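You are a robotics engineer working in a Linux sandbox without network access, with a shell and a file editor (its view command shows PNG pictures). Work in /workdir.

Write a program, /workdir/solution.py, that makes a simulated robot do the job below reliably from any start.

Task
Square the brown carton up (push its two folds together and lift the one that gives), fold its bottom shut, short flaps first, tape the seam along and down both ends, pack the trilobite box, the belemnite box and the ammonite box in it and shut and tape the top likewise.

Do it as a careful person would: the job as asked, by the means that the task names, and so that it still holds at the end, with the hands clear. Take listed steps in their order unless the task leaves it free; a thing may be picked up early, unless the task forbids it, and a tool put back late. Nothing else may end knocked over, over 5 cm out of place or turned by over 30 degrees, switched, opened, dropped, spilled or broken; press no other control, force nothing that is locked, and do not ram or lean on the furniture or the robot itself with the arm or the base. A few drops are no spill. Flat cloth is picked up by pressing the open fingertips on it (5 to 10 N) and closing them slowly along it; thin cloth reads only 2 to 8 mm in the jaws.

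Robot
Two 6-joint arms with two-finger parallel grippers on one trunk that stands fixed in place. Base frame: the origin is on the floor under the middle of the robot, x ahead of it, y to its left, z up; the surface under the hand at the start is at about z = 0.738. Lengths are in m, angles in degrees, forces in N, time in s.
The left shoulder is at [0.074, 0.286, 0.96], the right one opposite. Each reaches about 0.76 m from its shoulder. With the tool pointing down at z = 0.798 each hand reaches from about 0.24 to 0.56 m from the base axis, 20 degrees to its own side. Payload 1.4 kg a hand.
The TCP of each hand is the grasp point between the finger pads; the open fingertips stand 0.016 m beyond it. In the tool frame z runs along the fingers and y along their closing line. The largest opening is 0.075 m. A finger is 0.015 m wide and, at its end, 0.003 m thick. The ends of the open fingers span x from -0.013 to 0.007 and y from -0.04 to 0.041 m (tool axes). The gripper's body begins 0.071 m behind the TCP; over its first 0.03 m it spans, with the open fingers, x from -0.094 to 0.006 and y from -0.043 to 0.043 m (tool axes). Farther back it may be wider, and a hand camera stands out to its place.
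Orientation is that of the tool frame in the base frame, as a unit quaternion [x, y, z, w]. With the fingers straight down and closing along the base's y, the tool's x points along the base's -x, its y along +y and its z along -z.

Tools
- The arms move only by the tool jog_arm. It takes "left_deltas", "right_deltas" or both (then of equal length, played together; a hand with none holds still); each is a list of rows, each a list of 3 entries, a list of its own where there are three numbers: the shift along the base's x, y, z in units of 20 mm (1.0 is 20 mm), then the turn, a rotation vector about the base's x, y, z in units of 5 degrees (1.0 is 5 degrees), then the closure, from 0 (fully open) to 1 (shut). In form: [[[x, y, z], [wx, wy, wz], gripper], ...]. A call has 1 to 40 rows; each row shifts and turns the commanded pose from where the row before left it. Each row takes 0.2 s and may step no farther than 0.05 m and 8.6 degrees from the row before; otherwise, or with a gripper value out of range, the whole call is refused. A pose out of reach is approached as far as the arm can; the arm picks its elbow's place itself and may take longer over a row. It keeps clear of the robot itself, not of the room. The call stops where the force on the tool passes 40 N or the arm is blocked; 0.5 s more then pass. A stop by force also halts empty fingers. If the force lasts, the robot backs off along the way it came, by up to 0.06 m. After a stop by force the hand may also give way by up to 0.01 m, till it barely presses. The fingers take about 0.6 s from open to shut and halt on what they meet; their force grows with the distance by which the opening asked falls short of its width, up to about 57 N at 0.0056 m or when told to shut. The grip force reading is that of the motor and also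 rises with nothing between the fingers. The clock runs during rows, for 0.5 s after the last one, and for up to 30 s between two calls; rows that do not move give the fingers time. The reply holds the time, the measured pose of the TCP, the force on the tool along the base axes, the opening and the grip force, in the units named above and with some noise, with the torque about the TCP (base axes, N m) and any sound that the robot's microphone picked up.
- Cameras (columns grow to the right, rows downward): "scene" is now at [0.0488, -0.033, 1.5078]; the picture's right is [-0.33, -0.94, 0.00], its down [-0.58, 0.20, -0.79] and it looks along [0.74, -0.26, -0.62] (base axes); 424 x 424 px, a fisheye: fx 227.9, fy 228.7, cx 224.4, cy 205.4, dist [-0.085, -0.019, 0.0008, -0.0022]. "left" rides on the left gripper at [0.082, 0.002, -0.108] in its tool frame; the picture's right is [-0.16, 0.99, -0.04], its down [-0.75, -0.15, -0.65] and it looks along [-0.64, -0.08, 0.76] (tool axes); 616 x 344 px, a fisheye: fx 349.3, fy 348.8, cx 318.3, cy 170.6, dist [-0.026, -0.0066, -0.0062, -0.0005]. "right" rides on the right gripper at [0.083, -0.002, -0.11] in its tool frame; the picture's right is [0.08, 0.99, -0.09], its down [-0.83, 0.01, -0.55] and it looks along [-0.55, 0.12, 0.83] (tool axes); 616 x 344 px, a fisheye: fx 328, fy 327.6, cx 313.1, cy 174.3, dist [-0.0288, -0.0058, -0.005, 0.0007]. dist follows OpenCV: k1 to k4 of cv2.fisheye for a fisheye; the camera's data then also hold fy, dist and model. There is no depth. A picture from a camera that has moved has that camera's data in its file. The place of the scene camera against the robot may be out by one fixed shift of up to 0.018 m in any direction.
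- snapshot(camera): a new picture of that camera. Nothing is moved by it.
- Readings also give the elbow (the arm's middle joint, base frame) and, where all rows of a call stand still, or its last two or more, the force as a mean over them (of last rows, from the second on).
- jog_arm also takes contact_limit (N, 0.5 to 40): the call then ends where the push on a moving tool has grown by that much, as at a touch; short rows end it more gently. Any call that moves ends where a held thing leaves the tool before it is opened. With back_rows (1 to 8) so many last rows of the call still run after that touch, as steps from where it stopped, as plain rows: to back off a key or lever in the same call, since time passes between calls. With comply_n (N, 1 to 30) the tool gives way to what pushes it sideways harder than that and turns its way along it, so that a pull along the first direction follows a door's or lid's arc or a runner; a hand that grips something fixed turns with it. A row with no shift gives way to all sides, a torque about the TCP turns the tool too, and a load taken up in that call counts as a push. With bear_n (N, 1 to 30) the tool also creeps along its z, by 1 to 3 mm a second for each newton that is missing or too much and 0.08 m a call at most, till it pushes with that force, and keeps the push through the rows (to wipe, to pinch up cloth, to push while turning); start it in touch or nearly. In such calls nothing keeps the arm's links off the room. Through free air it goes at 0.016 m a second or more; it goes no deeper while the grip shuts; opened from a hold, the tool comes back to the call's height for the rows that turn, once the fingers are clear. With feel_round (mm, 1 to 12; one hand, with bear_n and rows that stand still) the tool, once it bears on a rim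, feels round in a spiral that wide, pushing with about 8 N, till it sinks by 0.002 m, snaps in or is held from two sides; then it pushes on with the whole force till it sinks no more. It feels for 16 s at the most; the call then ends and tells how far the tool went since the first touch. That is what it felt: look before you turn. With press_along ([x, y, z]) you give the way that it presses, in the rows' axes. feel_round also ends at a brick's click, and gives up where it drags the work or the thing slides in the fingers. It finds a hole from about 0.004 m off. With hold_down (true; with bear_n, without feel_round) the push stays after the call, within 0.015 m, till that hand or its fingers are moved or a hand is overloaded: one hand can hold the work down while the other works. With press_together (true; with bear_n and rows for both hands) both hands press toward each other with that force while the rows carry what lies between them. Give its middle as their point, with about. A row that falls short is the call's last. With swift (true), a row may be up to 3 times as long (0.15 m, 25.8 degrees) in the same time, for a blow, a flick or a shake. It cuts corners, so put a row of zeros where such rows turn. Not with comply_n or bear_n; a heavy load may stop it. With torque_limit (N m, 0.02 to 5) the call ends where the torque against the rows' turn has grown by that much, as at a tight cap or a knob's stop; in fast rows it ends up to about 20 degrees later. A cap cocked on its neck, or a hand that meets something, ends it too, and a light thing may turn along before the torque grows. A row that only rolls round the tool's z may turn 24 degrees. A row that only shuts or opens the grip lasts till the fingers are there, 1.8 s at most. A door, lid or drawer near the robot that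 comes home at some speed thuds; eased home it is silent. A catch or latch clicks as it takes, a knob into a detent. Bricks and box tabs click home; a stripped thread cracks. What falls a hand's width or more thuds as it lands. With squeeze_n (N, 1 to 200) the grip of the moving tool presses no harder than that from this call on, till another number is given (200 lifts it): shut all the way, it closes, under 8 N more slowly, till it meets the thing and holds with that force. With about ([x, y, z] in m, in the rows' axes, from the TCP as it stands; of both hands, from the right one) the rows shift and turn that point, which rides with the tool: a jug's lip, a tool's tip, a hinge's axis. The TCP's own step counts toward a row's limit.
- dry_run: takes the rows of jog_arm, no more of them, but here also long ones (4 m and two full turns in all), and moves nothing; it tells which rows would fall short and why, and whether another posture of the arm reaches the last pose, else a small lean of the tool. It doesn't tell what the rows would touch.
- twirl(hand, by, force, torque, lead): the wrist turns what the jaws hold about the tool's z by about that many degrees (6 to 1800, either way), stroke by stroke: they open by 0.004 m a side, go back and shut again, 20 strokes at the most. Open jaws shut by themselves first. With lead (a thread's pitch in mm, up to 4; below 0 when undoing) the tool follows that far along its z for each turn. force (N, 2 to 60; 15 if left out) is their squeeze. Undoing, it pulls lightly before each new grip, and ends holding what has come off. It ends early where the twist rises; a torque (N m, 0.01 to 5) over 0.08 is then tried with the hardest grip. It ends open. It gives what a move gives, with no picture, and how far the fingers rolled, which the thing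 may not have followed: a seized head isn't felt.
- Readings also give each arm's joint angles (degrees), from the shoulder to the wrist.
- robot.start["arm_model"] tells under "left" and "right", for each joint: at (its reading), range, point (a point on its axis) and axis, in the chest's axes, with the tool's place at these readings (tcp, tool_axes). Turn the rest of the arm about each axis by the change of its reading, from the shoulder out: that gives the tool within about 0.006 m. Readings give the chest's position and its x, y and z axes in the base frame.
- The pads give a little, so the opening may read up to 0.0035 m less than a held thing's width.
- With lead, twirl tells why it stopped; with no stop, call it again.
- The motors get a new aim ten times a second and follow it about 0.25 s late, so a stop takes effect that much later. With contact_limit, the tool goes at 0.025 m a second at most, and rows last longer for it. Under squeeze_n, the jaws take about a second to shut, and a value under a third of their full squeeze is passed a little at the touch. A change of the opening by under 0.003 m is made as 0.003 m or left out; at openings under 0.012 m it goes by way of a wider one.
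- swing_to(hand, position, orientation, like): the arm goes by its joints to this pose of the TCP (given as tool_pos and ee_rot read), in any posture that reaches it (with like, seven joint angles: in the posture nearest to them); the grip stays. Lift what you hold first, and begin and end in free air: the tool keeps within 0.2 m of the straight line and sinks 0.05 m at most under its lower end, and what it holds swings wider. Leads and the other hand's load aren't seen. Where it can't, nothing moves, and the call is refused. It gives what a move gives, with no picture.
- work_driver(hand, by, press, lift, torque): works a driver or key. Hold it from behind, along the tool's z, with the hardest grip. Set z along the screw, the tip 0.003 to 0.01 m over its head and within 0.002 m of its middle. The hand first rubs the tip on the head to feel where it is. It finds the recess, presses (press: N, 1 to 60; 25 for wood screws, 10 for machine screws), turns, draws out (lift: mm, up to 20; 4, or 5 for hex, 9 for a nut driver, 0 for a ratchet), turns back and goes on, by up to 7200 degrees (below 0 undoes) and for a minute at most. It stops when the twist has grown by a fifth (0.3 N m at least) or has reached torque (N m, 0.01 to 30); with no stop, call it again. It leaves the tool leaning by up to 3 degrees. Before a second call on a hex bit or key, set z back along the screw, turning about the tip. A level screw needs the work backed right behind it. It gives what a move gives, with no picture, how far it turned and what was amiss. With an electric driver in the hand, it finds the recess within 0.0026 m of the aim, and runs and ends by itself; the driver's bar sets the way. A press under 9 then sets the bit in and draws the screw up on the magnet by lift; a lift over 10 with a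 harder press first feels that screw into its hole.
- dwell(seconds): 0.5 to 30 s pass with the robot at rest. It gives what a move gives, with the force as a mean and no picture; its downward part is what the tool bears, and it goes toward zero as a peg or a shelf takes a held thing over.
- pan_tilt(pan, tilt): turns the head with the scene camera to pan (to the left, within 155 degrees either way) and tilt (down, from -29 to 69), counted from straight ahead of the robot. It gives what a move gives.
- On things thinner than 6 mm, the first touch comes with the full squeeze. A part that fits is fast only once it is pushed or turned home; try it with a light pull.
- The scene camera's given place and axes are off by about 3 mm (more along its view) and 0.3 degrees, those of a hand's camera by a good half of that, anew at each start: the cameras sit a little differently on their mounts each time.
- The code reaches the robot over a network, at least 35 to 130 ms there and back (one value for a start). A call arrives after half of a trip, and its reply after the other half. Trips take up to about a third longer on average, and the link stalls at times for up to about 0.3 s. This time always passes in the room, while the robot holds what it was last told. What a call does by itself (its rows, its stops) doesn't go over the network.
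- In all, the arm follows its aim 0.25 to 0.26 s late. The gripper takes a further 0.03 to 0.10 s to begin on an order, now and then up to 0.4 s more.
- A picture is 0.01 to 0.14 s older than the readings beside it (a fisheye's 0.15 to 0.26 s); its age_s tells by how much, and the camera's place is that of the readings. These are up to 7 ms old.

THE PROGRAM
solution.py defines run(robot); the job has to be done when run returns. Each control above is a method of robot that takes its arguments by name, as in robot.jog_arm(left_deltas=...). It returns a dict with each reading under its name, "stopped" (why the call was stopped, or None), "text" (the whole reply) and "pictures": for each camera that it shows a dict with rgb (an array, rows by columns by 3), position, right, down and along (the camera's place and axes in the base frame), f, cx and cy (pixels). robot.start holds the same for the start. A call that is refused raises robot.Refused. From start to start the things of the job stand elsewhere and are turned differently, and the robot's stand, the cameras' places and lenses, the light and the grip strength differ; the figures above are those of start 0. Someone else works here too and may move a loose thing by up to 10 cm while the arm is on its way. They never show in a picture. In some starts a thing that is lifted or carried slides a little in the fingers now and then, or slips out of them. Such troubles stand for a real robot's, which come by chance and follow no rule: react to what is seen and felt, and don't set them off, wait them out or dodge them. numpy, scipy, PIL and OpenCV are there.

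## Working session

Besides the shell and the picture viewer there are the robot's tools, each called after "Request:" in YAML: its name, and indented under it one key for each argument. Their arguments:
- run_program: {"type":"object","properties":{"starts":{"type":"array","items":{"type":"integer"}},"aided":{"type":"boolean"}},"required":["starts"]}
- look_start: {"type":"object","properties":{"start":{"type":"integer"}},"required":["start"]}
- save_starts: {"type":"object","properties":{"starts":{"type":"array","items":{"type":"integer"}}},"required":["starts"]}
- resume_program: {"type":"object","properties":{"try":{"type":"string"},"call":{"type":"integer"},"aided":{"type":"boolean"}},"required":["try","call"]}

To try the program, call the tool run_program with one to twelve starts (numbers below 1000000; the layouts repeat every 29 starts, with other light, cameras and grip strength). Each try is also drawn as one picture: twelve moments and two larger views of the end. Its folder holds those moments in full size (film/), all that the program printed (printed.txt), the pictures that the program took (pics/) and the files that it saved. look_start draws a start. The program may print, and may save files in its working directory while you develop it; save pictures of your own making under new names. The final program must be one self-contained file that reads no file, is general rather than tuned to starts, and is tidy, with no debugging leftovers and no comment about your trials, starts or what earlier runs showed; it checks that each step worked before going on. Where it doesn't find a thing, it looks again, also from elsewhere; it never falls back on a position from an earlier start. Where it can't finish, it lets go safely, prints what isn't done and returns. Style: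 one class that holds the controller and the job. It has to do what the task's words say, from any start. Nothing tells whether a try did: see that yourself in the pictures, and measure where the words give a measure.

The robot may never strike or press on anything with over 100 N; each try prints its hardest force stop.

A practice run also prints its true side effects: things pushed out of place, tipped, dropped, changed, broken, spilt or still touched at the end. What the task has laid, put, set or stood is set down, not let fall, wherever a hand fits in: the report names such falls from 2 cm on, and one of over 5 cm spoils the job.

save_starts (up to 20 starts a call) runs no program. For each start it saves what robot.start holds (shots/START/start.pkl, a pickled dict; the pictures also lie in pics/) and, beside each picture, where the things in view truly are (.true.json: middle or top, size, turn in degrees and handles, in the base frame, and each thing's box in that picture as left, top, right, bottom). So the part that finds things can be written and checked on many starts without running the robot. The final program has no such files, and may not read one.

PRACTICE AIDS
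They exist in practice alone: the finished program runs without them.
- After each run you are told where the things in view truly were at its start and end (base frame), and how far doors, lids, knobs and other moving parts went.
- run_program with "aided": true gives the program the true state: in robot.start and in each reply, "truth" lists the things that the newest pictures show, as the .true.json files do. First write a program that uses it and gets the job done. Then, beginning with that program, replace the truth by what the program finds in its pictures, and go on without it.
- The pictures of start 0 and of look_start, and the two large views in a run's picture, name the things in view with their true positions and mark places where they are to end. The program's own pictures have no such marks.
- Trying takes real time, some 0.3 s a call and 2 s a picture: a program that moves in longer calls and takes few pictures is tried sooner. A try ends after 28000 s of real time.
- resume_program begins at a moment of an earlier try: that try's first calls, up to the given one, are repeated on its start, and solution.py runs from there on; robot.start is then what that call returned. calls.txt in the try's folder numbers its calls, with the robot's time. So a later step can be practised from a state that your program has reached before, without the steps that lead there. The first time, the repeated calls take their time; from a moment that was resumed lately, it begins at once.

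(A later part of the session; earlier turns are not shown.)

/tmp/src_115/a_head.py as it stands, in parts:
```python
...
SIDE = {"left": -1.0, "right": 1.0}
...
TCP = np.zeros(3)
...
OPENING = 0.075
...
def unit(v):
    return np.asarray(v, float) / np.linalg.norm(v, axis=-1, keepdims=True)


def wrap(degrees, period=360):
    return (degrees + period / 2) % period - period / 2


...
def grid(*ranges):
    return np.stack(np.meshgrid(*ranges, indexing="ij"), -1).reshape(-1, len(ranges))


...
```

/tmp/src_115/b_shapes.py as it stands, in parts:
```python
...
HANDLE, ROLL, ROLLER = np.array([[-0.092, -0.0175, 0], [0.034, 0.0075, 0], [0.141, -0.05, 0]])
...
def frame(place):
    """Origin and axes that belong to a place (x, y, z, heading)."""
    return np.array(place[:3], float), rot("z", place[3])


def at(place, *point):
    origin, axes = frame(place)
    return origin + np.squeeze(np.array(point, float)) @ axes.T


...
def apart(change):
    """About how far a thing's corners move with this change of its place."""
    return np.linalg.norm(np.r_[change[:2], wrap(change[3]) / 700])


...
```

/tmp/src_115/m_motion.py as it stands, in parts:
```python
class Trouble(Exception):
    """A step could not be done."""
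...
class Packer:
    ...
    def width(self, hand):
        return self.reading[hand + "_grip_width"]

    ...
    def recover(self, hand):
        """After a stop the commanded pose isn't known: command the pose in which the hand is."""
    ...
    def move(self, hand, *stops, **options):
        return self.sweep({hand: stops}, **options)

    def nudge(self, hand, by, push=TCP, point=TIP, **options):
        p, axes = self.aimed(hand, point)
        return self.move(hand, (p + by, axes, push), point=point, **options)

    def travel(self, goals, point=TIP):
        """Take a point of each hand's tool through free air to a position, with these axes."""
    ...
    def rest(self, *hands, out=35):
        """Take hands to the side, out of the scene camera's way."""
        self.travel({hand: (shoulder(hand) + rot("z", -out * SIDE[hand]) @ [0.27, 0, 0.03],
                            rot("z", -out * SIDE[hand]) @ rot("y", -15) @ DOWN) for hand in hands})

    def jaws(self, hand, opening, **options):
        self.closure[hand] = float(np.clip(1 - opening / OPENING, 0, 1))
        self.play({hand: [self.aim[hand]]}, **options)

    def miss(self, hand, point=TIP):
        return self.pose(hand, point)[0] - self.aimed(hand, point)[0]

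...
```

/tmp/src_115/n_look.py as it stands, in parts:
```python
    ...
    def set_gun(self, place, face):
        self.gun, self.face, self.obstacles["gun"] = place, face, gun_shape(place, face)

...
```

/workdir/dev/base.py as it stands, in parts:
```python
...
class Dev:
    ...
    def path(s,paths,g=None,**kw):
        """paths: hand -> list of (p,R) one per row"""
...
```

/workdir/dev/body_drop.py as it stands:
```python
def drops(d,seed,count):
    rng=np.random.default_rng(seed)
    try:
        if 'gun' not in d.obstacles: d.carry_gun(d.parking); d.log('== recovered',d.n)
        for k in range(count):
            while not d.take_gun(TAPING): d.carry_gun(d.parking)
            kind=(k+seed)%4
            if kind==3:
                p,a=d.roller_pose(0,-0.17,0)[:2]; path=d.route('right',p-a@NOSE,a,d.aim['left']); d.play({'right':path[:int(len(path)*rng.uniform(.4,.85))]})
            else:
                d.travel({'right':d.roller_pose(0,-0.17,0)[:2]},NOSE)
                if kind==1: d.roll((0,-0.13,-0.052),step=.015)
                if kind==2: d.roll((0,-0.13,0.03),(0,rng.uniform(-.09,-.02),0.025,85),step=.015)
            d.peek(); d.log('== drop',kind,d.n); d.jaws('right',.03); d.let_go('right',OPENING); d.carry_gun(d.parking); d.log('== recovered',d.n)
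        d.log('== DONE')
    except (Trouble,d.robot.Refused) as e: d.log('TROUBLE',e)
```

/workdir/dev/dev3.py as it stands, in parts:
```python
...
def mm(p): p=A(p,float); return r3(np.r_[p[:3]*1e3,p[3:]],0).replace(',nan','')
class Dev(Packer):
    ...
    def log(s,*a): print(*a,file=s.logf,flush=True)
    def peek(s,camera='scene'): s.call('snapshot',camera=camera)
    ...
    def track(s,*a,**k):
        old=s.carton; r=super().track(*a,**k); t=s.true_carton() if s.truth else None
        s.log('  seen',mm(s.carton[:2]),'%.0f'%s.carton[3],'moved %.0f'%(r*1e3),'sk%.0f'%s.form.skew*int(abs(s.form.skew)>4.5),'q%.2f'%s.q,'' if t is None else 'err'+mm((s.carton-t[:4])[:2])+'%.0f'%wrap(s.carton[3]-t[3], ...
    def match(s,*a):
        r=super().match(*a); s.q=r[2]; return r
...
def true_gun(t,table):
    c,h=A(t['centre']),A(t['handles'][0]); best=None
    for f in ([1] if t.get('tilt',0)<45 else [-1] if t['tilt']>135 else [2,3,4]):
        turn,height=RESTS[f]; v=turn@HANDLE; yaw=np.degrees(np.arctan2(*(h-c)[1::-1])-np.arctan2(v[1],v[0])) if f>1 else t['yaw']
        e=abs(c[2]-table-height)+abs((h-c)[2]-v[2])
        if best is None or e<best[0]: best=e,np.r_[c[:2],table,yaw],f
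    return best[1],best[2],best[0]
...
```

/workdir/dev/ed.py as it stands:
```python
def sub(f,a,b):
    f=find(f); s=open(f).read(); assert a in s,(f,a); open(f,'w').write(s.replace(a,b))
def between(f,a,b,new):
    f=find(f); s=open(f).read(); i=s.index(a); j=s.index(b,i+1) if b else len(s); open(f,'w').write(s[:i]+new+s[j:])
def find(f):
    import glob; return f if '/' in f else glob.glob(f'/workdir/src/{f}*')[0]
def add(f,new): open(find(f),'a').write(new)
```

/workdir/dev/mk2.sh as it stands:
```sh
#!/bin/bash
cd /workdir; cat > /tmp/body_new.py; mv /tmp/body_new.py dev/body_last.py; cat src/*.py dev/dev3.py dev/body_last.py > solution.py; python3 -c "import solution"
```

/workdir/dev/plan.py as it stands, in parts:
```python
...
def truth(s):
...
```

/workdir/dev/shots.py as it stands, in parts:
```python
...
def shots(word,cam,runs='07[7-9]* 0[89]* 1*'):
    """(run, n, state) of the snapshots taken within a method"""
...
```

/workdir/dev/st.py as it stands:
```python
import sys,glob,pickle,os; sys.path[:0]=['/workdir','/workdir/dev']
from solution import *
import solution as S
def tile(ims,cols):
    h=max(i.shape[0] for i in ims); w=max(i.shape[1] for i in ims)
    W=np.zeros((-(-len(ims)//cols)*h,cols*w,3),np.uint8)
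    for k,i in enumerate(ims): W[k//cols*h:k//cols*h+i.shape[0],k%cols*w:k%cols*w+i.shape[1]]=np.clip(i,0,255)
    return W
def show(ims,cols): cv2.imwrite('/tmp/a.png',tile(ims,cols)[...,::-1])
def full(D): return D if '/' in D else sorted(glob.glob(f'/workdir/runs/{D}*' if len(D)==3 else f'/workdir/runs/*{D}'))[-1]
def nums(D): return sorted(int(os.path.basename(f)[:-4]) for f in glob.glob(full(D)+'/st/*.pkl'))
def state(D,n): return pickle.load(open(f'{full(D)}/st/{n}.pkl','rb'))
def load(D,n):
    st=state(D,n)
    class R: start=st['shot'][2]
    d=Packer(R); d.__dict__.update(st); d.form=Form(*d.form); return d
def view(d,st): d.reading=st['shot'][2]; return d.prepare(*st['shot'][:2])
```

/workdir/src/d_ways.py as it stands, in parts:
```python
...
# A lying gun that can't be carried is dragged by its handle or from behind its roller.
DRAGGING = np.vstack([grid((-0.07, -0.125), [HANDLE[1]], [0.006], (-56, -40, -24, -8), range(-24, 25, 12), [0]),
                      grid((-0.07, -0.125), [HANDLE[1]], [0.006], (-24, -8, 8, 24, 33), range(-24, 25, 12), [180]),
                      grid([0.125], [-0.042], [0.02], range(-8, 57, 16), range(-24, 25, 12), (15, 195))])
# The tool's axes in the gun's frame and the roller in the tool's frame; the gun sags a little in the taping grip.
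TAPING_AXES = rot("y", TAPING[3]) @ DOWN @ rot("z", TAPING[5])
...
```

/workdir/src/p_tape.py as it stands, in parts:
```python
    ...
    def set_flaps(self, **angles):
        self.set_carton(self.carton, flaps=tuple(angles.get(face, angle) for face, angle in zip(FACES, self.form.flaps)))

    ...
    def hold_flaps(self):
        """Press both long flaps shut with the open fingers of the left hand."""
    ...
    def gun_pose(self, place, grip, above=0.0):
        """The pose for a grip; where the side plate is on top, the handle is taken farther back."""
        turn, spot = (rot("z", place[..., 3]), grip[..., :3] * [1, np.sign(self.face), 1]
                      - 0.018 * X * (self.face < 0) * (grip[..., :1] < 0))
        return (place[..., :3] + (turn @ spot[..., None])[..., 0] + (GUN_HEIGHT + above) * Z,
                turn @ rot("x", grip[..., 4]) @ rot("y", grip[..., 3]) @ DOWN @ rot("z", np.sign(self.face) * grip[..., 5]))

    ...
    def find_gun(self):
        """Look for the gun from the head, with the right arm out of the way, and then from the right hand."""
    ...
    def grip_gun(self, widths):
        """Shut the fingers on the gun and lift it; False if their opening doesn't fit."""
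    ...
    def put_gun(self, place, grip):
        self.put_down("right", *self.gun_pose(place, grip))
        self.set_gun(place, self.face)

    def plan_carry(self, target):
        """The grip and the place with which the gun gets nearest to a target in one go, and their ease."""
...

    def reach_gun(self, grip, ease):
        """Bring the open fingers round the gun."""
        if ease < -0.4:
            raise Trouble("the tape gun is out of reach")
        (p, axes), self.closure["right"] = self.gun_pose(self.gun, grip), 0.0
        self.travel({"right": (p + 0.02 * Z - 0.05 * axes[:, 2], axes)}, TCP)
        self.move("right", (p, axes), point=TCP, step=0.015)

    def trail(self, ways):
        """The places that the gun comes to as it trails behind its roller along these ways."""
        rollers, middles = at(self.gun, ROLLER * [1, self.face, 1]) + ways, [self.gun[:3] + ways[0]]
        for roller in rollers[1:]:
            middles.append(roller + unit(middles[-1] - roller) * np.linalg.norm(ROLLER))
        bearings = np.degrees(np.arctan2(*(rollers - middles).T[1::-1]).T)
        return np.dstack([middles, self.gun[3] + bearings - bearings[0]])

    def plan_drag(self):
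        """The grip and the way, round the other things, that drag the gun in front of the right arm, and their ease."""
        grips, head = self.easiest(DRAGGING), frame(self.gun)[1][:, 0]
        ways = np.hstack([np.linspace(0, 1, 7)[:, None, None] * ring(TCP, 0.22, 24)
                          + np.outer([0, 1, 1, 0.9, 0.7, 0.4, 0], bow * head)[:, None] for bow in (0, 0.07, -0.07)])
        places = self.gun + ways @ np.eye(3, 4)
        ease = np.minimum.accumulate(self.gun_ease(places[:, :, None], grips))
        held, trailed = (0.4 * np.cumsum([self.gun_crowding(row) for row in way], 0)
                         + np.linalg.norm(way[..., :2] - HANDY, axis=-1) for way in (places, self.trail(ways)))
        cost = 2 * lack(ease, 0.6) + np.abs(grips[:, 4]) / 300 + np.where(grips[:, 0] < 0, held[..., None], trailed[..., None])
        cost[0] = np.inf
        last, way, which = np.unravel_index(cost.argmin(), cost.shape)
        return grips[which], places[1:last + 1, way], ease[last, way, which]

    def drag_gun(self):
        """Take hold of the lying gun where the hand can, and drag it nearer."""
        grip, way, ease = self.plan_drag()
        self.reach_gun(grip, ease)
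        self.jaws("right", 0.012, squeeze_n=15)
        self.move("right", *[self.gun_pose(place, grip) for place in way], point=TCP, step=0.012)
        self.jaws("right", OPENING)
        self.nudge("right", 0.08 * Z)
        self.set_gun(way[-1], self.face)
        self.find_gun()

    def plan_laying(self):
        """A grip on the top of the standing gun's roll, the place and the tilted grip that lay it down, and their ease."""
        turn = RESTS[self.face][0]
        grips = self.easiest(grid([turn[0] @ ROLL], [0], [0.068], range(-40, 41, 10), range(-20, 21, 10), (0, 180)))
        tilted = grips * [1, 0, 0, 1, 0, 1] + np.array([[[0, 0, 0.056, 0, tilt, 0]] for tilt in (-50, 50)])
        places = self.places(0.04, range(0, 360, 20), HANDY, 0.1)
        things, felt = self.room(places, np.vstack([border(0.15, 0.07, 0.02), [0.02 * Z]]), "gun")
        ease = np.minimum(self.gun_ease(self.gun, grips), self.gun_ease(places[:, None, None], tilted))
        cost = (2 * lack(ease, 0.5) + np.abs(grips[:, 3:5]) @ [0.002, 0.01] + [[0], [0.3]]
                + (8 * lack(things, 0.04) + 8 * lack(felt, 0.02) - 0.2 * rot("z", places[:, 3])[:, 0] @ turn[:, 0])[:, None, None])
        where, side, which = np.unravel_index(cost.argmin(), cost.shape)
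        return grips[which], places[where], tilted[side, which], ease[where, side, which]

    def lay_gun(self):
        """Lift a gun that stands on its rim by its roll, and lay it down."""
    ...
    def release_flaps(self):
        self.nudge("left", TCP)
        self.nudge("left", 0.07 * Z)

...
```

Request:
resume_program:
  try: "112_start500008"
  call: 473
  aided: true

```text
start 500008: the program ran to its end; ended at 946 s after 26 calls; force stops 0; side effects: loan back top is still touched; loan front top is still touched; picture: runs/116_start500008/film.png
truly, at the start (base frame, m): brown carton middle [0.356, -0.187, 0.747], turned -85.0 degrees; trilobite box middle [0.32, 0.047, 0.772], turned 100.0 degrees; brown carton inside top [0.316, -0.19, 0.819], turned -85.0 degrees; belemnite box middle [0.244, 0.003, 0.772], turned -57.0 degrees; ammonite box middle [0.406, 0.095, 0.772], turned -65.0 degrees; brown carton left wall middle [0.353, -0.157, 0.754], turned to 2.0 degrees (shut 90.0, open 0.0); loan board middle [0.32, 0.047, 0.751], turned 120.0 degrees; brown carton left bottom flap middle [0.276, -0.164, 0.754], turned to 0.0 degrees (shut 90.0, open 0.0); brown carton front bottom flap middle [0.275, -0.194, 0.747], turned to 0.0 degrees (shut 90.0, open 0.0); brown carton back wall middle [0.368, -0.326, 0.756], turned to 178.0 degrees (shut 90.0, open 0.0); brown carton left top flap middle [0.43, -0.15, 0.754], turned to 0.0 degrees (shut 90.0, open 0.0); brown carton back bottom flap middle [0.287, -0.333, 0.756], turned to 0.0 degrees (shut 90.0, open 0.0); brown carton front top flap middle [0.437, -0.18, 0.747], turned to 0.0 degrees (shut 90.0, open 0.0); brown carton back top flap middle [0.449, -0.319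, 0.756], turned to 0.0 degrees (shut 90.0, open 0.0); carton leaflet middle [0.671, -0.286, 0.878], turned -82.0 degrees; red tape gun middle [0.333, -0.55, 0.774], turned 15.0 degrees
truly, at the end (base frame, m): brown carton middle [0.345, -0.219, 0.793], turned 99.0 degrees; brown carton inside top [0.416, -0.207, 0.753], turned 99.0 degrees; brown carton right top flap middle [0.406, -0.139, 0.835], turned to 90.0 degrees (shut 90.0, open 0.0); brown carton back top flap middle [0.451, -0.196, 0.839], turned to 89.7 degrees (shut 90.0, open 0.0); brown carton right wall middle [0.399, -0.104, 0.793], turned to 87.6 degrees (shut 90.0, open 0.0); brown carton front top flap middle [0.381, -0.213, 0.838], turned to 90.4 degrees (shut 90.0, open 0.0); brown carton right bottom flap middle [0.406, -0.139, 0.751], turned to 89.7 degrees (shut 90.0, open 0.0); brown carton back wall middle [0.486, -0.19, 0.793], turned to 92.4 degrees (shut 90.0, open 0.0); brown carton left top flap middle [0.425, -0.27, 0.835], turned to 90.0 degrees (shut 90.0, open 0.0); brown carton left bottom flap middle [0.425, -0.27, 0.751], turned to 89.7 degrees (shut 90.0, open 0.0); brown carton left wall middle [0.433, -0.305, 0.793], turned to 87.6 degrees (shut 90.0, open 0.0); loan board middle [0.32, 0.047, 0.751], turned 120.0 degrees; red tape gun middle [0.638, -0.585, 0.774], turned 111.0 degrees; carton leaflet middle [0.7, -0.274, 0.878], turned -75.0 degrees; polishing cloth middle [0.434, -0.846, 0.773], its own corners [[0.419, -0.83, 0.746], [0.45, -0.939, 0.754], [0.461, -0.788, 0.798], [0.464, -0.73, 0.746]], 19% lying open
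truly, parts that move: brown carton left wall turns from 90 (shut) to 0 (open) degrees: 2 at the start, 2 to 87.6 on the way, 87.6 at the end; brown carton left bottom flap turns from 90 (shut) to 0 (open) degrees: 0 at the start, 0 to 89.7 on the way, 89.7 at the end; brown carton front bottom flap turns from 90 (shut) to 0 (open) degrees: 0 at the start, 0 to 0 on the way, 0 at the end; brown carton back wall turns from 90 (shut) to 0 (open) degrees: 178 at the start, 92.4 to 178 on the way, 92.4 at the end; brown carton left top flap turns from 90 (shut) to 0 (open) degrees: 0 at the start, 0 to 90 on the way, 90 at the end; brown carton back bottom flap turns from 90 (shut) to 0 (open) degrees: 0 at the start, 0 to 0 on the way, 0 at the end; brown carton front top flap turns from 90 (shut) to 0 (open) degrees: 0 at the start, 0 to 90.4 on the way, 90.4 at the end; brown carton back top flap turns from 90 (shut) to 0 (open) degrees: 0 at the start, 0 to 90 on the way, 89.7 at the end
```

```bash
cd /workdir && dev/gl 116 | head -100
```

```text
 # 414 scene C=[416,-205,793,-171,90] ftf=83 btf=76 rtf=89 lea=[681,-280,878,-79,0] gun=[597,-547,774,114,0]
 found [599,-548,745,114] 1 err [2,-1,0,0] 
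! plan_drag ([125,-42,20,56,-24,195] .. .30) .5s
429 jaws<drag e[3,-8,10] w10 lea=[694,-276,878,-77,0] gun=[615,-551,774,109,0]
430 drag<move e[-5,2,-5] w10 lea=[700,-274,878,-75,0] gun=[638,-585,774,111,0]
 found [641,-588,745,110] 1 err [3,-3,0,-1] 
! plan_drag ([125,-42,20,56,-24,195] .. -4.71) 
TROUBLE the tape gun is out of reach
```

```bash
cd /workdir && dev/mk2.sh <<'E'
def run(robot):
    d=Dev(robot,'113_start500008',411)
    def true():
        d.rest('right',out=80); d.peek(); return true_gun(d.truth['red tape gun'],d.table)[:2]
    home=np.array([.42,-.56,d.table,40.])
    for tilt,lean,z,op,cl,dv,dz in [(t,l,z,op,cl,dv,dz) for t,l,z,op,cl in((24,8,.006,.075,.012),(24,8,.002,.075,.036),(36,8,.005,.065,.042),(48,8,.008,.06,.045),(36,33,.005,.065,.042)) for dv,dz in((0,0),(.007,.005),(-.007,0))]:
        for _ in range(3):
            d.set_gun(*true())
            if apart(d.gun-home)<.04: break
            grip,place,ease=d.plan_carry(home); d.reach_gun(grip,1)
            if d.grip_gun((.015,.028)): d.put_gun(place,grip)
        g0=d.gun; grip=np.array([-.08,HANDLE[1]+dv,z+dz,lean,-tilt,180]); pull=np.r_[frame(g0)[1]@[.03,.1,0],0]
        (p,axes),d.closure['right']=d.gun_pose(g0,grip),1-op/OPENING
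        d.travel({'right':(p+.02*Z-.05*axes[:,2],axes)},TCP); d.move('right',(p,axes),point=TCP,step=.015); m=d.miss('right')
        d.jaws('right',cl,squeeze_n=15); w=d.width('right')
        d.move('right',d.gun_pose(g0+pull,grip),point=TCP,step=.012); m2=d.miss('right')
        d.jaws('right',op); d.nudge('right',-.08*axes[:,2]); d.set_gun(g0+pull,1)
        g1=true()[0]; d.log('RES',tilt,lean,z,op,cl,'err',dv,dz,'miss',mm(m),mm(m2),'w%.0f'%(w*1e3),'handle',mm((at(g1,HANDLE)-at(g0,HANDLE))@frame(g0)[1]),'turn %.0f'%wrap(g1[3]-g0[3]))
E
```

```text
(no output)
```

Request:
resume_program:
  try: "113_start500008"
  call: 411
  aided: true

```text
start 500008: the program crashed; ended at 929 s after 103 calls; force stops 0; side effects: loan back top is still touched; loan front top is still touched; picture: runs/117_start500008/film.png
truly, at the start (base frame, m): brown carton middle [0.356, -0.187, 0.747], turned -85.0 degrees; trilobite box middle [0.32, 0.047, 0.772], turned 100.0 degrees; brown carton inside top [0.316, -0.19, 0.819], turned -85.0 degrees; belemnite box middle [0.244, 0.003, 0.772], turned -57.0 degrees; ammonite box middle [0.406, 0.095, 0.772], turned -65.0 degrees; brown carton left wall middle [0.353, -0.157, 0.754], turned to 2.0 degrees (shut 90.0, open 0.0); loan board middle [0.32, 0.047, 0.751], turned 120.0 degrees; brown carton left bottom flap middle [0.276, -0.164, 0.754], turned to 0.0 degrees (shut 90.0, open 0.0); brown carton front bottom flap middle [0.275, -0.194, 0.747], turned to 0.0 degrees (shut 90.0, open 0.0); brown carton back wall middle [0.368, -0.326, 0.756], turned to 178.0 degrees (shut 90.0, open 0.0); brown carton left top flap middle [0.43, -0.15, 0.754], turned to 0.0 degrees (shut 90.0, open 0.0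); brown carton back bottom flap middle [0.287, -0.333, 0.756], turned to 0.0 degrees (shut 90.0, open 0.0); brown carton front top flap middle [0.437, -0.18, 0.747], turned to 0.0 degrees (shut 90.0, open 0.0); brown carton back top flap middle [0.449, -0.319, 0.756], turned to 0.0 degrees (shut 90.0, open 0.0); carton leaflet middle [0.671, -0.286, 0.878], turned -82.0 degrees; red tape gun middle [0.333, -0.55, 0.774], turned 15.0 degrees
truly, at the end (base frame, m): brown carton middle [0.356, -0.229, 0.793], turned 100.0 degrees; trilobite box middle [0.415, -0.28, 0.771], turned 12.0 degrees; brown carton inside top [0.427, -0.217, 0.753], turned 100.0 degrees; belemnite box middle [0.397, -0.155, 0.771], turned 7.0 degrees; ammonite box middle [0.41, -0.216, 0.767], turned 10.0 degrees; brown carton back top flap middle [0.462, -0.206, 0.839], turned to 89.8 degrees (shut 90.0, open 0.0); brown carton right wall middle [0.41, -0.114, 0.793], turned to 87.7 degrees (shut 90.0, open 0.0); brown carton front top flap middle [0.391, -0.223, 0.838], turned to 90.3 degrees (shut 90.0, open 0.0); red tape gun middle [0.401, -0.501, 0.774], turned 30.0 degrees; brown carton back wall middle [0.497, -0.2, 0.793], turned to 92.3 degrees (shut 90.0, open 0.0); brown carton back bottom flap middle [0.462, -0.206, 0.747], turned to 90.0 degrees (shut 90.0, open 0.0); brown carton left top flap middle [0.436, -0.28, 0.835], turned to 90.0 degrees (shut 90.0, open 0.0); brown carton front bottom flap middle [0.391, -0.223, 0.747], turned to 90.0 degrees (shut 90.0, open 0.0); brown carton left bottom flap middle [0.436, -0.28, 0.751], turned to 89.7 degrees (shut 90.0, open 0.0); brown carton left wall middle [0.444, -0.315, 0.793], turned to 87.7 degrees (shut 90.0, open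 0.0); loan board middle [0.32, 0.047, 0.751], turned 120.0 degrees
truly, parts that move: brown carton left wall turns from 90 (shut) to 0 (open) degrees: 2 at the start, 2 to 135 on the way, 87.7 at the end; brown carton left bottom flap turns from 90 (shut) to 0 (open) degrees: 0 at the start, 0 to 113.2 on the way, 89.7 at the end; brown carton front bottom flap turns from 90 (shut) to 0 (open) degrees: 0 at the start, -0.2 to 90.4 on the way, 90 at the end; brown carton back wall turns from 90 (shut) to 0 (open) degrees: 178 at the start, 45 to 178 on the way, 92.3 at the end; brown carton left top flap turns from 90 (shut) to 0 (open) degrees: 0 at the start, 0 to 111.8 on the way, 90 at the end; brown carton back bottom flap turns from 90 (shut) to 0 (open) degrees: 0 at the start, -6 to 90.4 on the way, 90 at the end; brown carton front top flap turns from 90 (shut) to 0 (open) degrees: 0 at the start, -3.5 to 90.3 on the way, 90.3 at the end; brown carton back top flap turns from 90 (shut) to 0 (open) degrees: 0 at the start, -0.4 to 90.4 on the way, 89.8 at the end
Traceback (most recent call last):
  File "solution.py", line 2351, in run
    if d.grip_gun((.015,.028)): d.put_gun(place,grip)
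       ~~~~~~~~~~^^^^^^^^^^^^^
  File "solution.py", line 1762, in grip_gun
    self.nudge("right", 0.04 * Z, step=0.012)
    ~~~~~~~~~~^^^^^^^^^^^^^^^^^^^^^^^^^^^^^^^
  File "solution.py", line 788, in nudge
    return self.move(hand, (p + by, axes, push), point=point, **options)
           ~~~~~~~~~^^^^^^^^^^^^^^^^^^^^^^^^^^^^^^^^^^^^^^^^^^^^^^^^^^^^
  File "solution.py", line 784, in move
    return self.sweep({hand: stops}, **options)
           ~~~~~~~~~~^^^^^^^^^^^^^^^^^^^^^^^^^^
  File "solution.py", line 781, in sweep
    return self.play({hand: path[1:] for hand, path in paths.items()}, **options)
           ~~~~~~~~~^^^^^^^^^^^^^^^^^^^^^^^^^^^^^^^^^^^^^^^^^^^^^^^^^^^^^^^^^^^^^
  File "solution.py", line 2297, in play
    ok=super().play(paths,**o)
  File "solution.py", line 760, in play
    self.play(pressing)
    ~~~~~~~~~^^^^^^^^^^
  File "solution.py", line 2297, in play
    ok=super().play(paths,**o)
  File "solution.py", line 764, in play
    raise Slip(f"the {name} slips out of the fingers")
<run_path>.Slip: the gun slips out of the fingers
```

```bash
cd /workdir && grep -a "RES\|STOP" runs/117*/log.txt | cut -c1-150
```

```text
RES 24 8 0.006 0.075 0.012 err 0 0 miss [-4,2,-2] [7,-10,11] w34 handle [26,82,0] turn -5
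RES 24 8 0.006 0.075 0.012 err 0.007 0.005 miss [-2,3,0] [9,-16,13] w31 handle [26,76,0] turn -5
RES 24 8 0.006 0.075 0.012 err -0.007 0 miss [-4,2,-2] [9,-11,10] w34 handle [30,67,0] turn -2
RES 24 8 0.002 0.075 0.036 err 0 0 miss [-3,4,1] [11,-15,15] w36 handle [20,78,0] turn -9
  STOP  row 4 (right hand): the held thing left the tool; the commanded pose is now the measured one 
```

```bash
cd /workdir && dev/mk2.sh <<'E'
def run(robot):
    d=Dev(robot,'113_start500008',411)
    def true():
        d.rest('right',out=80); d.peek(); return true_gun(d.truth['red tape gun'],d.table)[:2]
    home=np.array([.42,-.56,d.table,40.])
    for tilt,lean,z,op,cl,dv,dz in [(t,l,z,op,cl,dv,dz) for t,l,z,op,cl in((24,33,.004,.075,.012),(36,8,.005,.065,.012),(36,8,.005,.065,.042),(48,8,.008,.06,.045),(36,33,.005,.065,.042),(48,-24,.008,.06,.045)) for dv,dz in((0,0),(.007,.005),(-.007,0))]:
      try:
        for _ in range(3):
            d.set_gun(*true())
            if apart(d.gun-home)<.04: break
            grip,place,ease=d.plan_carry(home); d.reach_gun(grip,1)
            with suppress(Slip):
                if d.grip_gun((.015,.028)): d.put_gun(place,grip)
        g0=d.gun; grip=np.array([-.08,HANDLE[1]+dv,z+dz,lean,-tilt,180]); pull=np.r_[frame(g0)[1]@[.03,.1,0],0]; F=3*unit(pull[:3])-Z
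        (p,axes),d.closure['right']=d.gun_pose(g0,grip),1-op/OPENING
        d.travel({'right':(p+.02*Z-.05*axes[:,2],axes)},TCP); d.move('right',(p,axes),point=TCP,step=.015); m=d.miss('right')
        d.jaws('right',cl,squeeze_n=15); w=d.width('right')
        d.move('right',(*d.gun_pose(g0+pull/10,grip),F),(*d.gun_pose(g0+pull,grip),F),point=TCP,step=.012); m2=d.miss('right')
        d.nudge('right',TCP); d.jaws('right',op); d.nudge('right',-.08*axes[:,2]); d.set_gun(g0+pull,1)
        g1=true()[0]; d.log('RES',tilt,lean,z,op,cl,'err',dv,dz,'miss',mm(m),mm(m2),'w%.0f'%(w*1e3),'handle',mm((at(g1,HANDLE)-at(g0,HANDLE))@frame(g0)[1]),'turn %.0f'%wrap(g1[3]-g0[3]))
      except Trouble as e: d.log('RES',e)
E
```

```text
(no output)
```

Request:
resume_program:
  try: "113_start500008"
  call: 411
  aided: true

```text
start 500008: the program ran to its end; ended at 1476 s after 431 calls; force stops 0; side effects: loan back top is still touched; loan front top is still touched; picture: runs/118_start500008/film.png
truly, at the start (base frame, m): brown carton middle [0.356, -0.187, 0.747], turned -85.0 degrees; trilobite box middle [0.32, 0.047, 0.772], turned 100.0 degrees; brown carton inside top [0.316, -0.19, 0.819], turned -85.0 degrees; belemnite box middle [0.244, 0.003, 0.772], turned -57.0 degrees; ammonite box middle [0.406, 0.095, 0.772], turned -65.0 degrees; brown carton left wall middle [0.353, -0.157, 0.754], turned to 2.0 degrees (shut 90.0, open 0.0); loan board middle [0.32, 0.047, 0.751], turned 120.0 degrees; brown carton left bottom flap middle [0.276, -0.164, 0.754], turned to 0.0 degrees (shut 90.0, open 0.0); brown carton front bottom flap middle [0.275, -0.194, 0.747], turned to 0.0 degrees (shut 90.0, open 0.0); brown carton back wall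 middle [0.368, -0.326, 0.756], turned to 178.0 degrees (shut 90.0, open 0.0); brown carton left top flap middle [0.43, -0.15, 0.754], turned to 0.0 degrees (shut 90.0, open 0.0); brown carton back bottom flap middle [0.287, -0.333, 0.756], turned to 0.0 degrees (shut 90.0, open 0.0); brown carton front top flap middle [0.437, -0.18, 0.747], turned to 0.0 degrees (shut 90.0, open 0.0); brown carton back top flap middle [0.449, -0.319, 0.756], turned to 0.0 degrees (shut 90.0, open 0.0); carton leaflet middle [0.671, -0.286, 0.878], turned -82.0 degrees; red tape gun middle [0.333, -0.55, 0.774], turned 15.0 degrees
truly, at the end (base frame, m): brown carton middle [0.356, -0.229, 0.793], turned 100.0 degrees; brown carton right top flap middle [0.417, -0.149, 0.835], turned to 90.0 degrees (shut 90.0, open 0.0); brown carton back top flap middle [0.461, -0.205, 0.839], turned to 89.4 degrees (shut 90.0, open 0.0); brown carton right wall middle [0.409, -0.114, 0.793], turned to 87.6 degrees (shut 90.0, open 0.0); brown carton front top flap middle [0.391, -0.223, 0.838], turned to 90.4 degrees (shut 90.0, open 0.0); brown carton right bottom flap middle [0.417, -0.149, 0.751], turned to 89.7 degrees (shut 90.0, open 0.0); brown carton back wall middle [0.497, -0.199, 0.793], turned to 92.4 degrees (shut 90.0, open 0.0); loan board middle [0.32, 0.047, 0.751], turned 120.0 degrees; carton leaflet middle [0.672, -0.286, 0.878], turned -82.0 degrees; red tape gun middle [0.403, -0.49, 0.774], turned 26.0 degrees
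truly, parts that move: brown carton left wall turns from 90 (shut) to 0 (open) degrees: 2 at the start, 2 to 87.7 on the way, 87.6 at the end; brown carton left bottom flap turns from 90 (shut) to 0 (open) degrees: 0 at the start, 0 to 89.7 on the way, 89.7 at the end; brown carton front bottom flap turns from 90 (shut) to 0 (open) degrees: 0 at the start, 0 to 90 on the way, 90 at the end; brown carton back wall turns from 90 (shut) to 0 (open) degrees: 178 at the start, 92.3 to 178 on the way, 92.4 at the end; brown carton left top flap turns from 90 (shut) to 0 (open) degrees: 0 at the start, 0 to 90 on the way, 90 at the end; brown carton back bottom flap turns from 90 (shut) to 0 (open) degrees: 0 at the start, 0 to 0 on the way, 0 at the end; brown carton front top flap turns from 90 (shut) to 0 (open) degrees: 0 at the start, 0 to 90.4 on the way, 90.4 at the end; brown carton back top flap turns from 90 (shut) to 0 (open) degrees: 0 at the start, 0 to 90.3 on the way, 89.4 at the end
```

```bash
cd /workdir && grep -a "RES\|STOP" runs/118*/log.txt | cut -c1-110
```

```text
RES 24 33 0.004 0.075 0.012 err 0 0 miss [-5,4,0] [-10,7,0] w34 handle [24,109,0] turn -1
RES 24 33 0.004 0.075 0.012 err 0.007 0.005 miss [-6,2,0] [-4,1,6] w32 handle [28,98,0] turn 0
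RES 24 33 0.004 0.075 0.012 err -0.007 0 miss [-3,3,1] [-2,2,4] w33 handle [27,91,0] turn -2
RES 36 8 0.005 0.065 0.012 err 0 0 miss [-6,4,2] [-3,5,2] w38 handle [29,100,0] turn -2
RES 36 8 0.005 0.065 0.012 err 0.007 0.005 miss [-2,5,-2] [6,-2,11] w36 handle [28,94,0] turn -7
RES 36 8 0.005 0.065 0.012 err -0.007 0 miss [-2,2,3] [-2,5,4] w39 handle [31,91,0] turn -2
RES 36 8 0.005 0.065 0.042 err 0 0 miss [-6,6,2] [-8,8,-3] w42 handle [25,103,0] turn -12
RES 36 8 0.005 0.065 0.042 err 0.007 0.005 miss [-5,1,-2] [-4,9,0] w43 handle [29,104,0] turn -13
RES 36 8 0.005 0.065 0.042 err -0.007 0 miss [-4,2,2] [-6,8,-2] w43 handle [27,94,0] turn -11
RES 48 8 0.008 0.06 0.045 err 0 0 miss [-2,1,1] [-5,10,-3] w45 handle [37,100,0] turn -3
RES 48 8 0.008 0.06 0.045 err 0.007 0.005 miss [-1,2,-1] [-4,9,1] w45 handle [34,95,0] turn 0
  STOP  row 2 (right hand): the held thing left the tool; the commanded pose is now the measured one 
RES 48 8 0.008 0.06 0.045 err -0.007 0 miss [0,2,1] [-4,7,-3] w45 handle [22,74,0] turn -13
RES 36 33 0.005 0.065 0.042 err 0 0 miss [-2,2,2] [-4,5,-2] w42 handle [21,104,0] turn -10
  STOP  row 2 (right hand): the held thing left the tool; the commanded pose is now the measured one 
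RES 36 33 0.005 0.065 0.042 err 0.007 0.005 miss [-4,2,-1] [-10,8,-5] w42 handle [25,109,0] turn -11
RES 36 33 0.005 0.065 0.042 err -0.007 0 miss [-3,4,1] [-6,5,-3] w42 handle [23,100,0] turn -12
RES 48 -24 0.008 0.06 0.045 err 0 0 miss [-1,2,0] [-1,5,0] w45 handle [28,96,0] turn -14
RES 48 -24 0.008 0.06 0.045 err 0.007 0.005 miss [1,1,-2] [0,6,2] w45 handle [30,100,0] turn -20
RES 48 -24 0.008 0.06 0.045 err -0.007 0 miss [-1,4,0] [-3,7,1] w45 handle [29,89,0] turn -14
```

```bash
cd /workdir && cat > /tmp/e.py <<'E'
from ed import *
between('d_','DRAGGING = ','# The tool\'s axes in the gun','''DRAGGING = np.vstack([grid((-0.075, -0.125), [HANDLE[1]], [0.005], (-56, -40, -24, -8), range(-48, 49, 12), [0]),
                      grid((-0.075, -0.125), [HANDLE[1]], [0.005], (-24, -8, 8, 20, 32), range(-48, 49, 12), [180]),
                      grid([0.125], [-0.042], [0.018], (-8, 8, 24, 36), (-12, 0, 12), (15, 195))])
''')
between('p_','    def reach_gun','    def trail','''    def reach_gun(self, grip, ease, opening):
        """Bring the open fingers round the gun."""
        if ease < -0.4:
            raise Trouble("the tape gun is out of reach")
        (p, axes), self.closure["right"] = self.gun_pose(self.gun, grip), 1 - opening / OPENING
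        self.travel({"right": (p + 0.02 * Z - 0.05 * axes[:, 2], axes)}, TCP)
        self.move("right", (p, axes), point=TCP, step=0.015)

''')
between('p_','    def drag_gun','    def plan_laying','''    def drag_gun(self):
        """Take hold of the lying gun where the hand can, and drag it nearer. Fingers that are tilted much only hook it."""
        grip, way, ease = self.plan_drag()
        opening = OPENING - 0.0003 * abs(grip[4])
        self.reach_gun(grip, ease, opening)
        self.jaws("right", 0.012 if abs(grip[4]) < 30 else 0.044, squeeze_n=15)
        pulls = 2.7 * unit(np.gradient(way[:, :3], axis=0)) - Z
        self.move("right", *[(*self.gun_pose(place, grip), pull) for place, pull in zip(way, pulls)], point=TCP, step=0.012)
        self.nudge("right", TCP)
        self.jaws("right", opening)
        self.nudge("right", 0.03 * Z - 0.05 * self.aim["right"][1][:, 2])
        self.set_gun(way[-1], self.face)
        self.find_gun()

''')
sub('p_','places[1:last + 1, way]','places[:last + 1, way]')
sub('p_','''        self.reach_gun(grip, ease)
        if self.grip_gun''','''        self.reach_gun(grip, ease, OPENING)
        if self.grip_gun''')
E
dev/py /tmp/e.py
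(cat dev/body_drop.py; cat <<E
def run(robot):
    d=Dev(robot,'113_start500008',411); d.cheat=True
    for h in SIDE: d.recover(h)
    d.closure['right']=0.0
    del d.obstacles['gun']; d.track(); d.release_flaps(); d.set_flaps(near=50,far=50); d.rest('right'); d.hold_flaps(); drops(d,1,10)
E
) | dev/mk2.sh
```

```text
(no output)
```

Request:
resume_program:
  try: "112_start500008"
  call: 473
  aided: true

```text
start 500008: the program ran to its end; ended at 1986 s after 588 calls; force stops 1, the hardest at 40 N; side effects: loan back top is still touched; loan front top is still touched; picture: runs/119_start500008/film.png
truly, at the start (base frame, m): brown carton middle [0.356, -0.187, 0.747], turned -85.0 degrees; trilobite box middle [0.32, 0.047, 0.772], turned 100.0 degrees; brown carton inside top [0.316, -0.19, 0.819], turned -85.0 degrees; belemnite box middle [0.244, 0.003, 0.772], turned -57.0 degrees; ammonite box middle [0.406, 0.095, 0.772], turned -65.0 degrees; brown carton left wall middle [0.353, -0.157, 0.754], turned to 2.0 degrees (shut 90.0, open 0.0); loan board middle [0.32, 0.047, 0.751], turned 120.0 degrees; brown carton left bottom flap middle [0.276, -0.164, 0.754], turned to 0.0 degrees (shut 90.0, open 0.0); brown carton front bottom flap middle [0.275, -0.194, 0.747], turned to 0.0 degrees (shut 90.0, open 0.0); brown carton back wall middle [0.368, -0.326, 0.756], turned to 178.0 degrees (shut 90.0, open 0.0); brown carton left top flap middle [0.43, -0.15, 0.754], turned to 0.0 degrees (shut 90.0, open 0.0); brown carton back bottom flap middle [0.287, -0.333, 0.756], turned to 0.0 degrees (shut 90.0, open 0.0); brown carton front top flap middle [0.437, -0.18, 0.747], turned to 0.0 degrees (shut 90.0, open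 0.0); brown carton back top flap middle [0.449, -0.319, 0.756], turned to 0.0 degrees (shut 90.0, open 0.0); carton leaflet middle [0.671, -0.286, 0.878], turned -82.0 degrees; red tape gun middle [0.333, -0.55, 0.774], turned 15.0 degrees
truly, at the end (base frame, m): brown carton middle [0.343, -0.209, 0.793], turned 99.0 degrees; brown carton right top flap middle [0.404, -0.13, 0.835], turned to 90.0 degrees (shut 90.0, open 0.0); brown carton back top flap middle [0.449, -0.187, 0.838], turned to 90.3 degrees (shut 90.0, open 0.0); brown carton front top flap middle [0.378, -0.204, 0.838], turned to 90.4 degrees (shut 90.0, open 0.0); brown carton right wall middle [0.397, -0.095, 0.793], turned to 87.5 degrees (shut 90.0, open 0.0); brown carton back wall middle [0.484, -0.181, 0.793], turned to 92.5 degrees (shut 90.0, open 0.0); brown carton right bottom flap middle [0.404, -0.13, 0.751], turned to 89.7 degrees (shut 90.0, open 0.0); brown carton left top flap middle [0.422, -0.261, 0.835], turned to 90.0 degrees (shut 90.0, open 0.0); brown carton front bottom flap middle [0.378, -0.204, 0.747], turned to 90.0 degrees (shut 90.0, open 0.0); red tape gun middle [0.324, -0.656, 0.774], turned 10.0 degrees; brown carton left wall middle [0.43, -0.296, 0.793], turned to 87.5 degrees (shut 90.0, open 0.0); loan board middle [0.32, 0.047, 0.751], turned 120.0 degrees; polishing cloth middle [0.435, -0.846, 0.769], its own corners [[0.42, -0.829, 0.747], [0.45, -0.938, 0.753], [0.467, -0.79, 0.784], [0.464, -0.73, 0.746]], 19% lying open; carton leaflet middle [0.732, -0.267, 0.878], turned -72.0 degrees
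truly, parts that move: brown carton left wall turns from 90 (shut) to 0 (open) degrees: 2 at the start, 2 to 87.6 on the way, 87.5 at the end; brown carton left bottom flap turns from 90 (shut) to 0 (open) degrees: 0 at the start, 0 to 89.7 on the way, 89.7 at the end; brown carton front bottom flap turns from 90 (shut) to 0 (open) degrees: 0 at the start, 0 to 90 on the way, 90 at the end; brown carton back wall turns from 90 (shut) to 0 (open) degrees: 178 at the start, 92.4 to 178 on the way, 92.5 at the end; brown carton left top flap turns from 90 (shut) to 0 (open) degrees: 0 at the start, 0 to 90 on the way, 90 at the end; brown carton back bottom flap turns from 90 (shut) to 0 (open) degrees: 0 at the start, 0 to 0 on the way, 0 at the end; brown carton front top flap turns from 90 (shut) to 0 (open) degrees: 0 at the start, 0 to 90.4 on the way, 90.4 at the end; brown carton back top flap turns from 90 (shut) to 0 (open) degrees: 0 at the start, 0 to 90.3 on the way, 90.3 at the end
```

```bash
cd /workdir && dev/gl 119 | head -100
```

```text
 # 414 scene C=[416,-205,793,-171,90] ftf=82 btf=76 rtf=89 lea=[681,-280,878,-79,0] gun=[597,-547,774,114,0]
 found [599,-549,745,114] 1 err [2,-2,0,0] 
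! plan_drag ([-75,-18,5,32,-36,180] .. 1) 
428 reach<drag e[-1,-2,5] w64 gun=[597,-547,774,115,0]
429 jaws<drag e[-3,-1,2] w46 gun=[600,-546,774,117,0]
430 drag<move e[-6,-2,-6] F[-2,0,-1] w44 gun=[403,-539,775,96,0]
432 jaws<drag e[4,3,2] w64 gun=[403,-539,774,97,0]
 found [402,-541,745,98] 1 err [-1,-2,0,1] 
== drop 1 466
 found [386,-543,745,246] 4 err [0,-2,0,0] 
! plan_laying ([-34,0,68,10,0,180] [390,-510,745,140] [-34,0,56,10,-50,180] .97) 
479 jaws<pick_up e[0,2,0] w54 gun=[384,-540,795,66,90]
482 put_down<lay e[-2,-1,2] w54 gun=[415,-476,808,-56,39]
485 put_down<lay e[-3,-9,-2] w66 gun=[383,-499,774,-62,0]
 found [388,-503,745,299] 1 err [5,-4,0,1] 
== drop 2 518
 STOP row 1 (left hand): the force on the tool passed its limit at 40 N (the readings are from after the stop); the comm
525 travel<rest e[-3,0,-4] w75 heard:snap C=[416,-204,793,-171,90] lea=[712,-272,878,-76,0] gun=[511,-469,774,77,0]
 found [511,-467,745,79] 1 err [0,2,0,2] 
== drop 3 556
 found [547,-486,745,153] 3 err [-54,17,0,173] WRONG true 4 
! plan_laying ([-34,0,68,-30,0,0] [350,-510,745,300] [-34,0,56,-30,-50,0] 1) 
569 jaws<pick_up e[1,-1,2] w54 gun=[602,-500,795,160,90]
572 put_down<lay e[-3,3,-2] w54 gun=[310,-525,796,102,40]
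575 put_down<lay e[6,0,0] w66 gun=[344,-509,774,103,0]
 found [343,-511,745,104] 1 err [-1,-2,0,1] 
== drop 0 606
 found [499,-607,745,280] 4 err [0,-3,0,0] 
! plan_laying ([-34,0,68,-20,0,0] [390,-510,745,60] [-34,0,56,-20,-50,0] .86) 
619 jaws<pick_up e[0,-2,0] w54 gun=[501,-604,795,100,90]
622 put_down<lay e[-3,1,-3] w54 gun=[428,-528,796,-137,39]
625 put_down<lay e[2,-9,9] w66 gun=[396,-521,774,-128,0]
 found [397,-526,745,232] 1 err [1,-5,0,0] 
== drop 1 658
 found [370,-555,745,249] 4 err [0,-2,0,0] 
! plan_laying ([-34,0,68,10,0,180] [390,-510,745,140] [-34,0,56,10,-50,180] .85) 
 STOP row 5 (right hand): the held thing left the tool; the commanded pose is now the measured one 
 found [253,-509,745,99] -1 err [-1,3,0,0] 
 found [253,-509,745,99] -1 err [-1,3,0,0] 
 found [380,-572,745,16] -1 err [4,-4,0,-2] 
 found [363,-547,745,16] 1 err [1,-1,0,1] 
== drop 2 750
754 travel<rest e[-1,0,-2] w75 lea=[732,-267,878,-72,0] gun=[512,-423,774,19,0]
 found [518,-421,745,20] 1 err [6,2,0,2] 
 STOP row 5 (right hand): the held thing left the tool; the commanded pose is now the measured one 
 found [519,-431,745,20] 1 err [5,0,0,1] 
 hub [.50,-.43,.74,18.6] .88
== drop 3 804
 found [592,-522,745,109] 1 err [1,-3,0,2] 
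! plan_drag ([-75,-18,5,32,-24,180] .. 1) 
815 jaws<drag e[-1,-3,3] w30 gun=[597,-517,775,112,0]
816 drag<move e[0,-11,10] F[-1,-1,-4] w30 gun=[392,-580,775,108,2]
817 drag<move e[4,-7,11] w30 gun=[392,-580,775,109,2]
818 jaws<drag e[6,-5,11] w68 gun=[393,-580,774,109,0]
 found [392,-584,745,110] 1 err [-1,-4,0,1] 
== drop 0 851
 found [502,-611,745,277] 4 err [0,-3,0,0] 
! plan_laying ([-34,0,68,-30,0,0] [350,-510,745,300] [-34,0,56,-30,-50,0] 1) 
864 jaws<pick_up e[1,0,1] w54 gun=[503,-608,795,97,90]
867 put_down<lay e[-4,4,0] w54 gun=[313,-526,800,103,39]
870 put_down<lay e[3,-1,-1] w66 gun=[346,-513,774,102,0]
 found [345,-514,745,104] 1 err [-1,-1,0,2] 
== drop 1 907
 found [449,-437,745,263] 3 err [4,-3,0,12] ODD .01
! plan_laying ([-22,0,68,0,0,180] [390,-510,745,140] [-22,0,56,0,-50,180] .52) 
917 reach<lay e[-4,1,-2] w75 gun=[444,-434,832,71,90]
920 jaws<pick_up e[0,-3,2] w55 gun=[447,-439,833,79,91]
923 put_down<lay e[-1,-4,3] w55 gun=[399,-501,832,0,39]
926 put_down<lay e[2,-7,-4] w66 gun=[377,-517,774,-6,0]
 found [381,-517,745,-4] 1 err [4,0,0,2] 
== drop 2 959
 found [448,-438,745,268] 4 err [0,-3,0,0] 
! plan_laying ([-34,0,68,10,0,180] [390,-510,745,140] [-34,0,56,10,-50,180] .89) 
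975 put_down<lay e[-1,-2,0] w54 gun=[418,-477,807,-57,38]
978 put_down<lay e[-1,-9,-8] w66 gun=[387,-502,774,-61,0]
 found [392,-507,745,-60] 1 err [5,-5,0,0] 
== DONE
```

```bash
cd /workdir && cat > dev/gunset.py <<'E'
from st import *
import re
def cases(*runs):
    for D in sorted(d for r in runs for d in glob.glob(f'/workdir/runs/{r}*')):
        L=open(D+'/log.txt',errors='ignore').read().split('\n'); shots=[]
        for l in L:
            if m:=re.match(r'  # (\d+) (\w+)',l): shots.append((int(m[1]),m[2]))
            if 'note found' in l and shots[-1][1]=='right':
                a,b=shots[-2][0],shots[-1][0]; d=load(D,b); st=state(D,b)
                yield os.path.basename(D),a,d,view(d,state(D,a)),view(d,st),true_gun(st['truth']['red tape gun'],d.table)
E
cat > /tmp/t.py <<'E'
from gunset import *
ims=[]
for D,n,d,s,h,(p,f,e) in cases(119):
    a=cv2.resize(h['rgb'].astype(np.uint8),None,fx=.42,fy=.42,interpolation=cv2.INTER_AREA); cv2.putText(a,f'{n} {f}',(5,15),0,.5,(255,255,0)); ims.append(a)
show(ims,5)
E
dev/py /tmp/t.py
```

```text
(no output)
```

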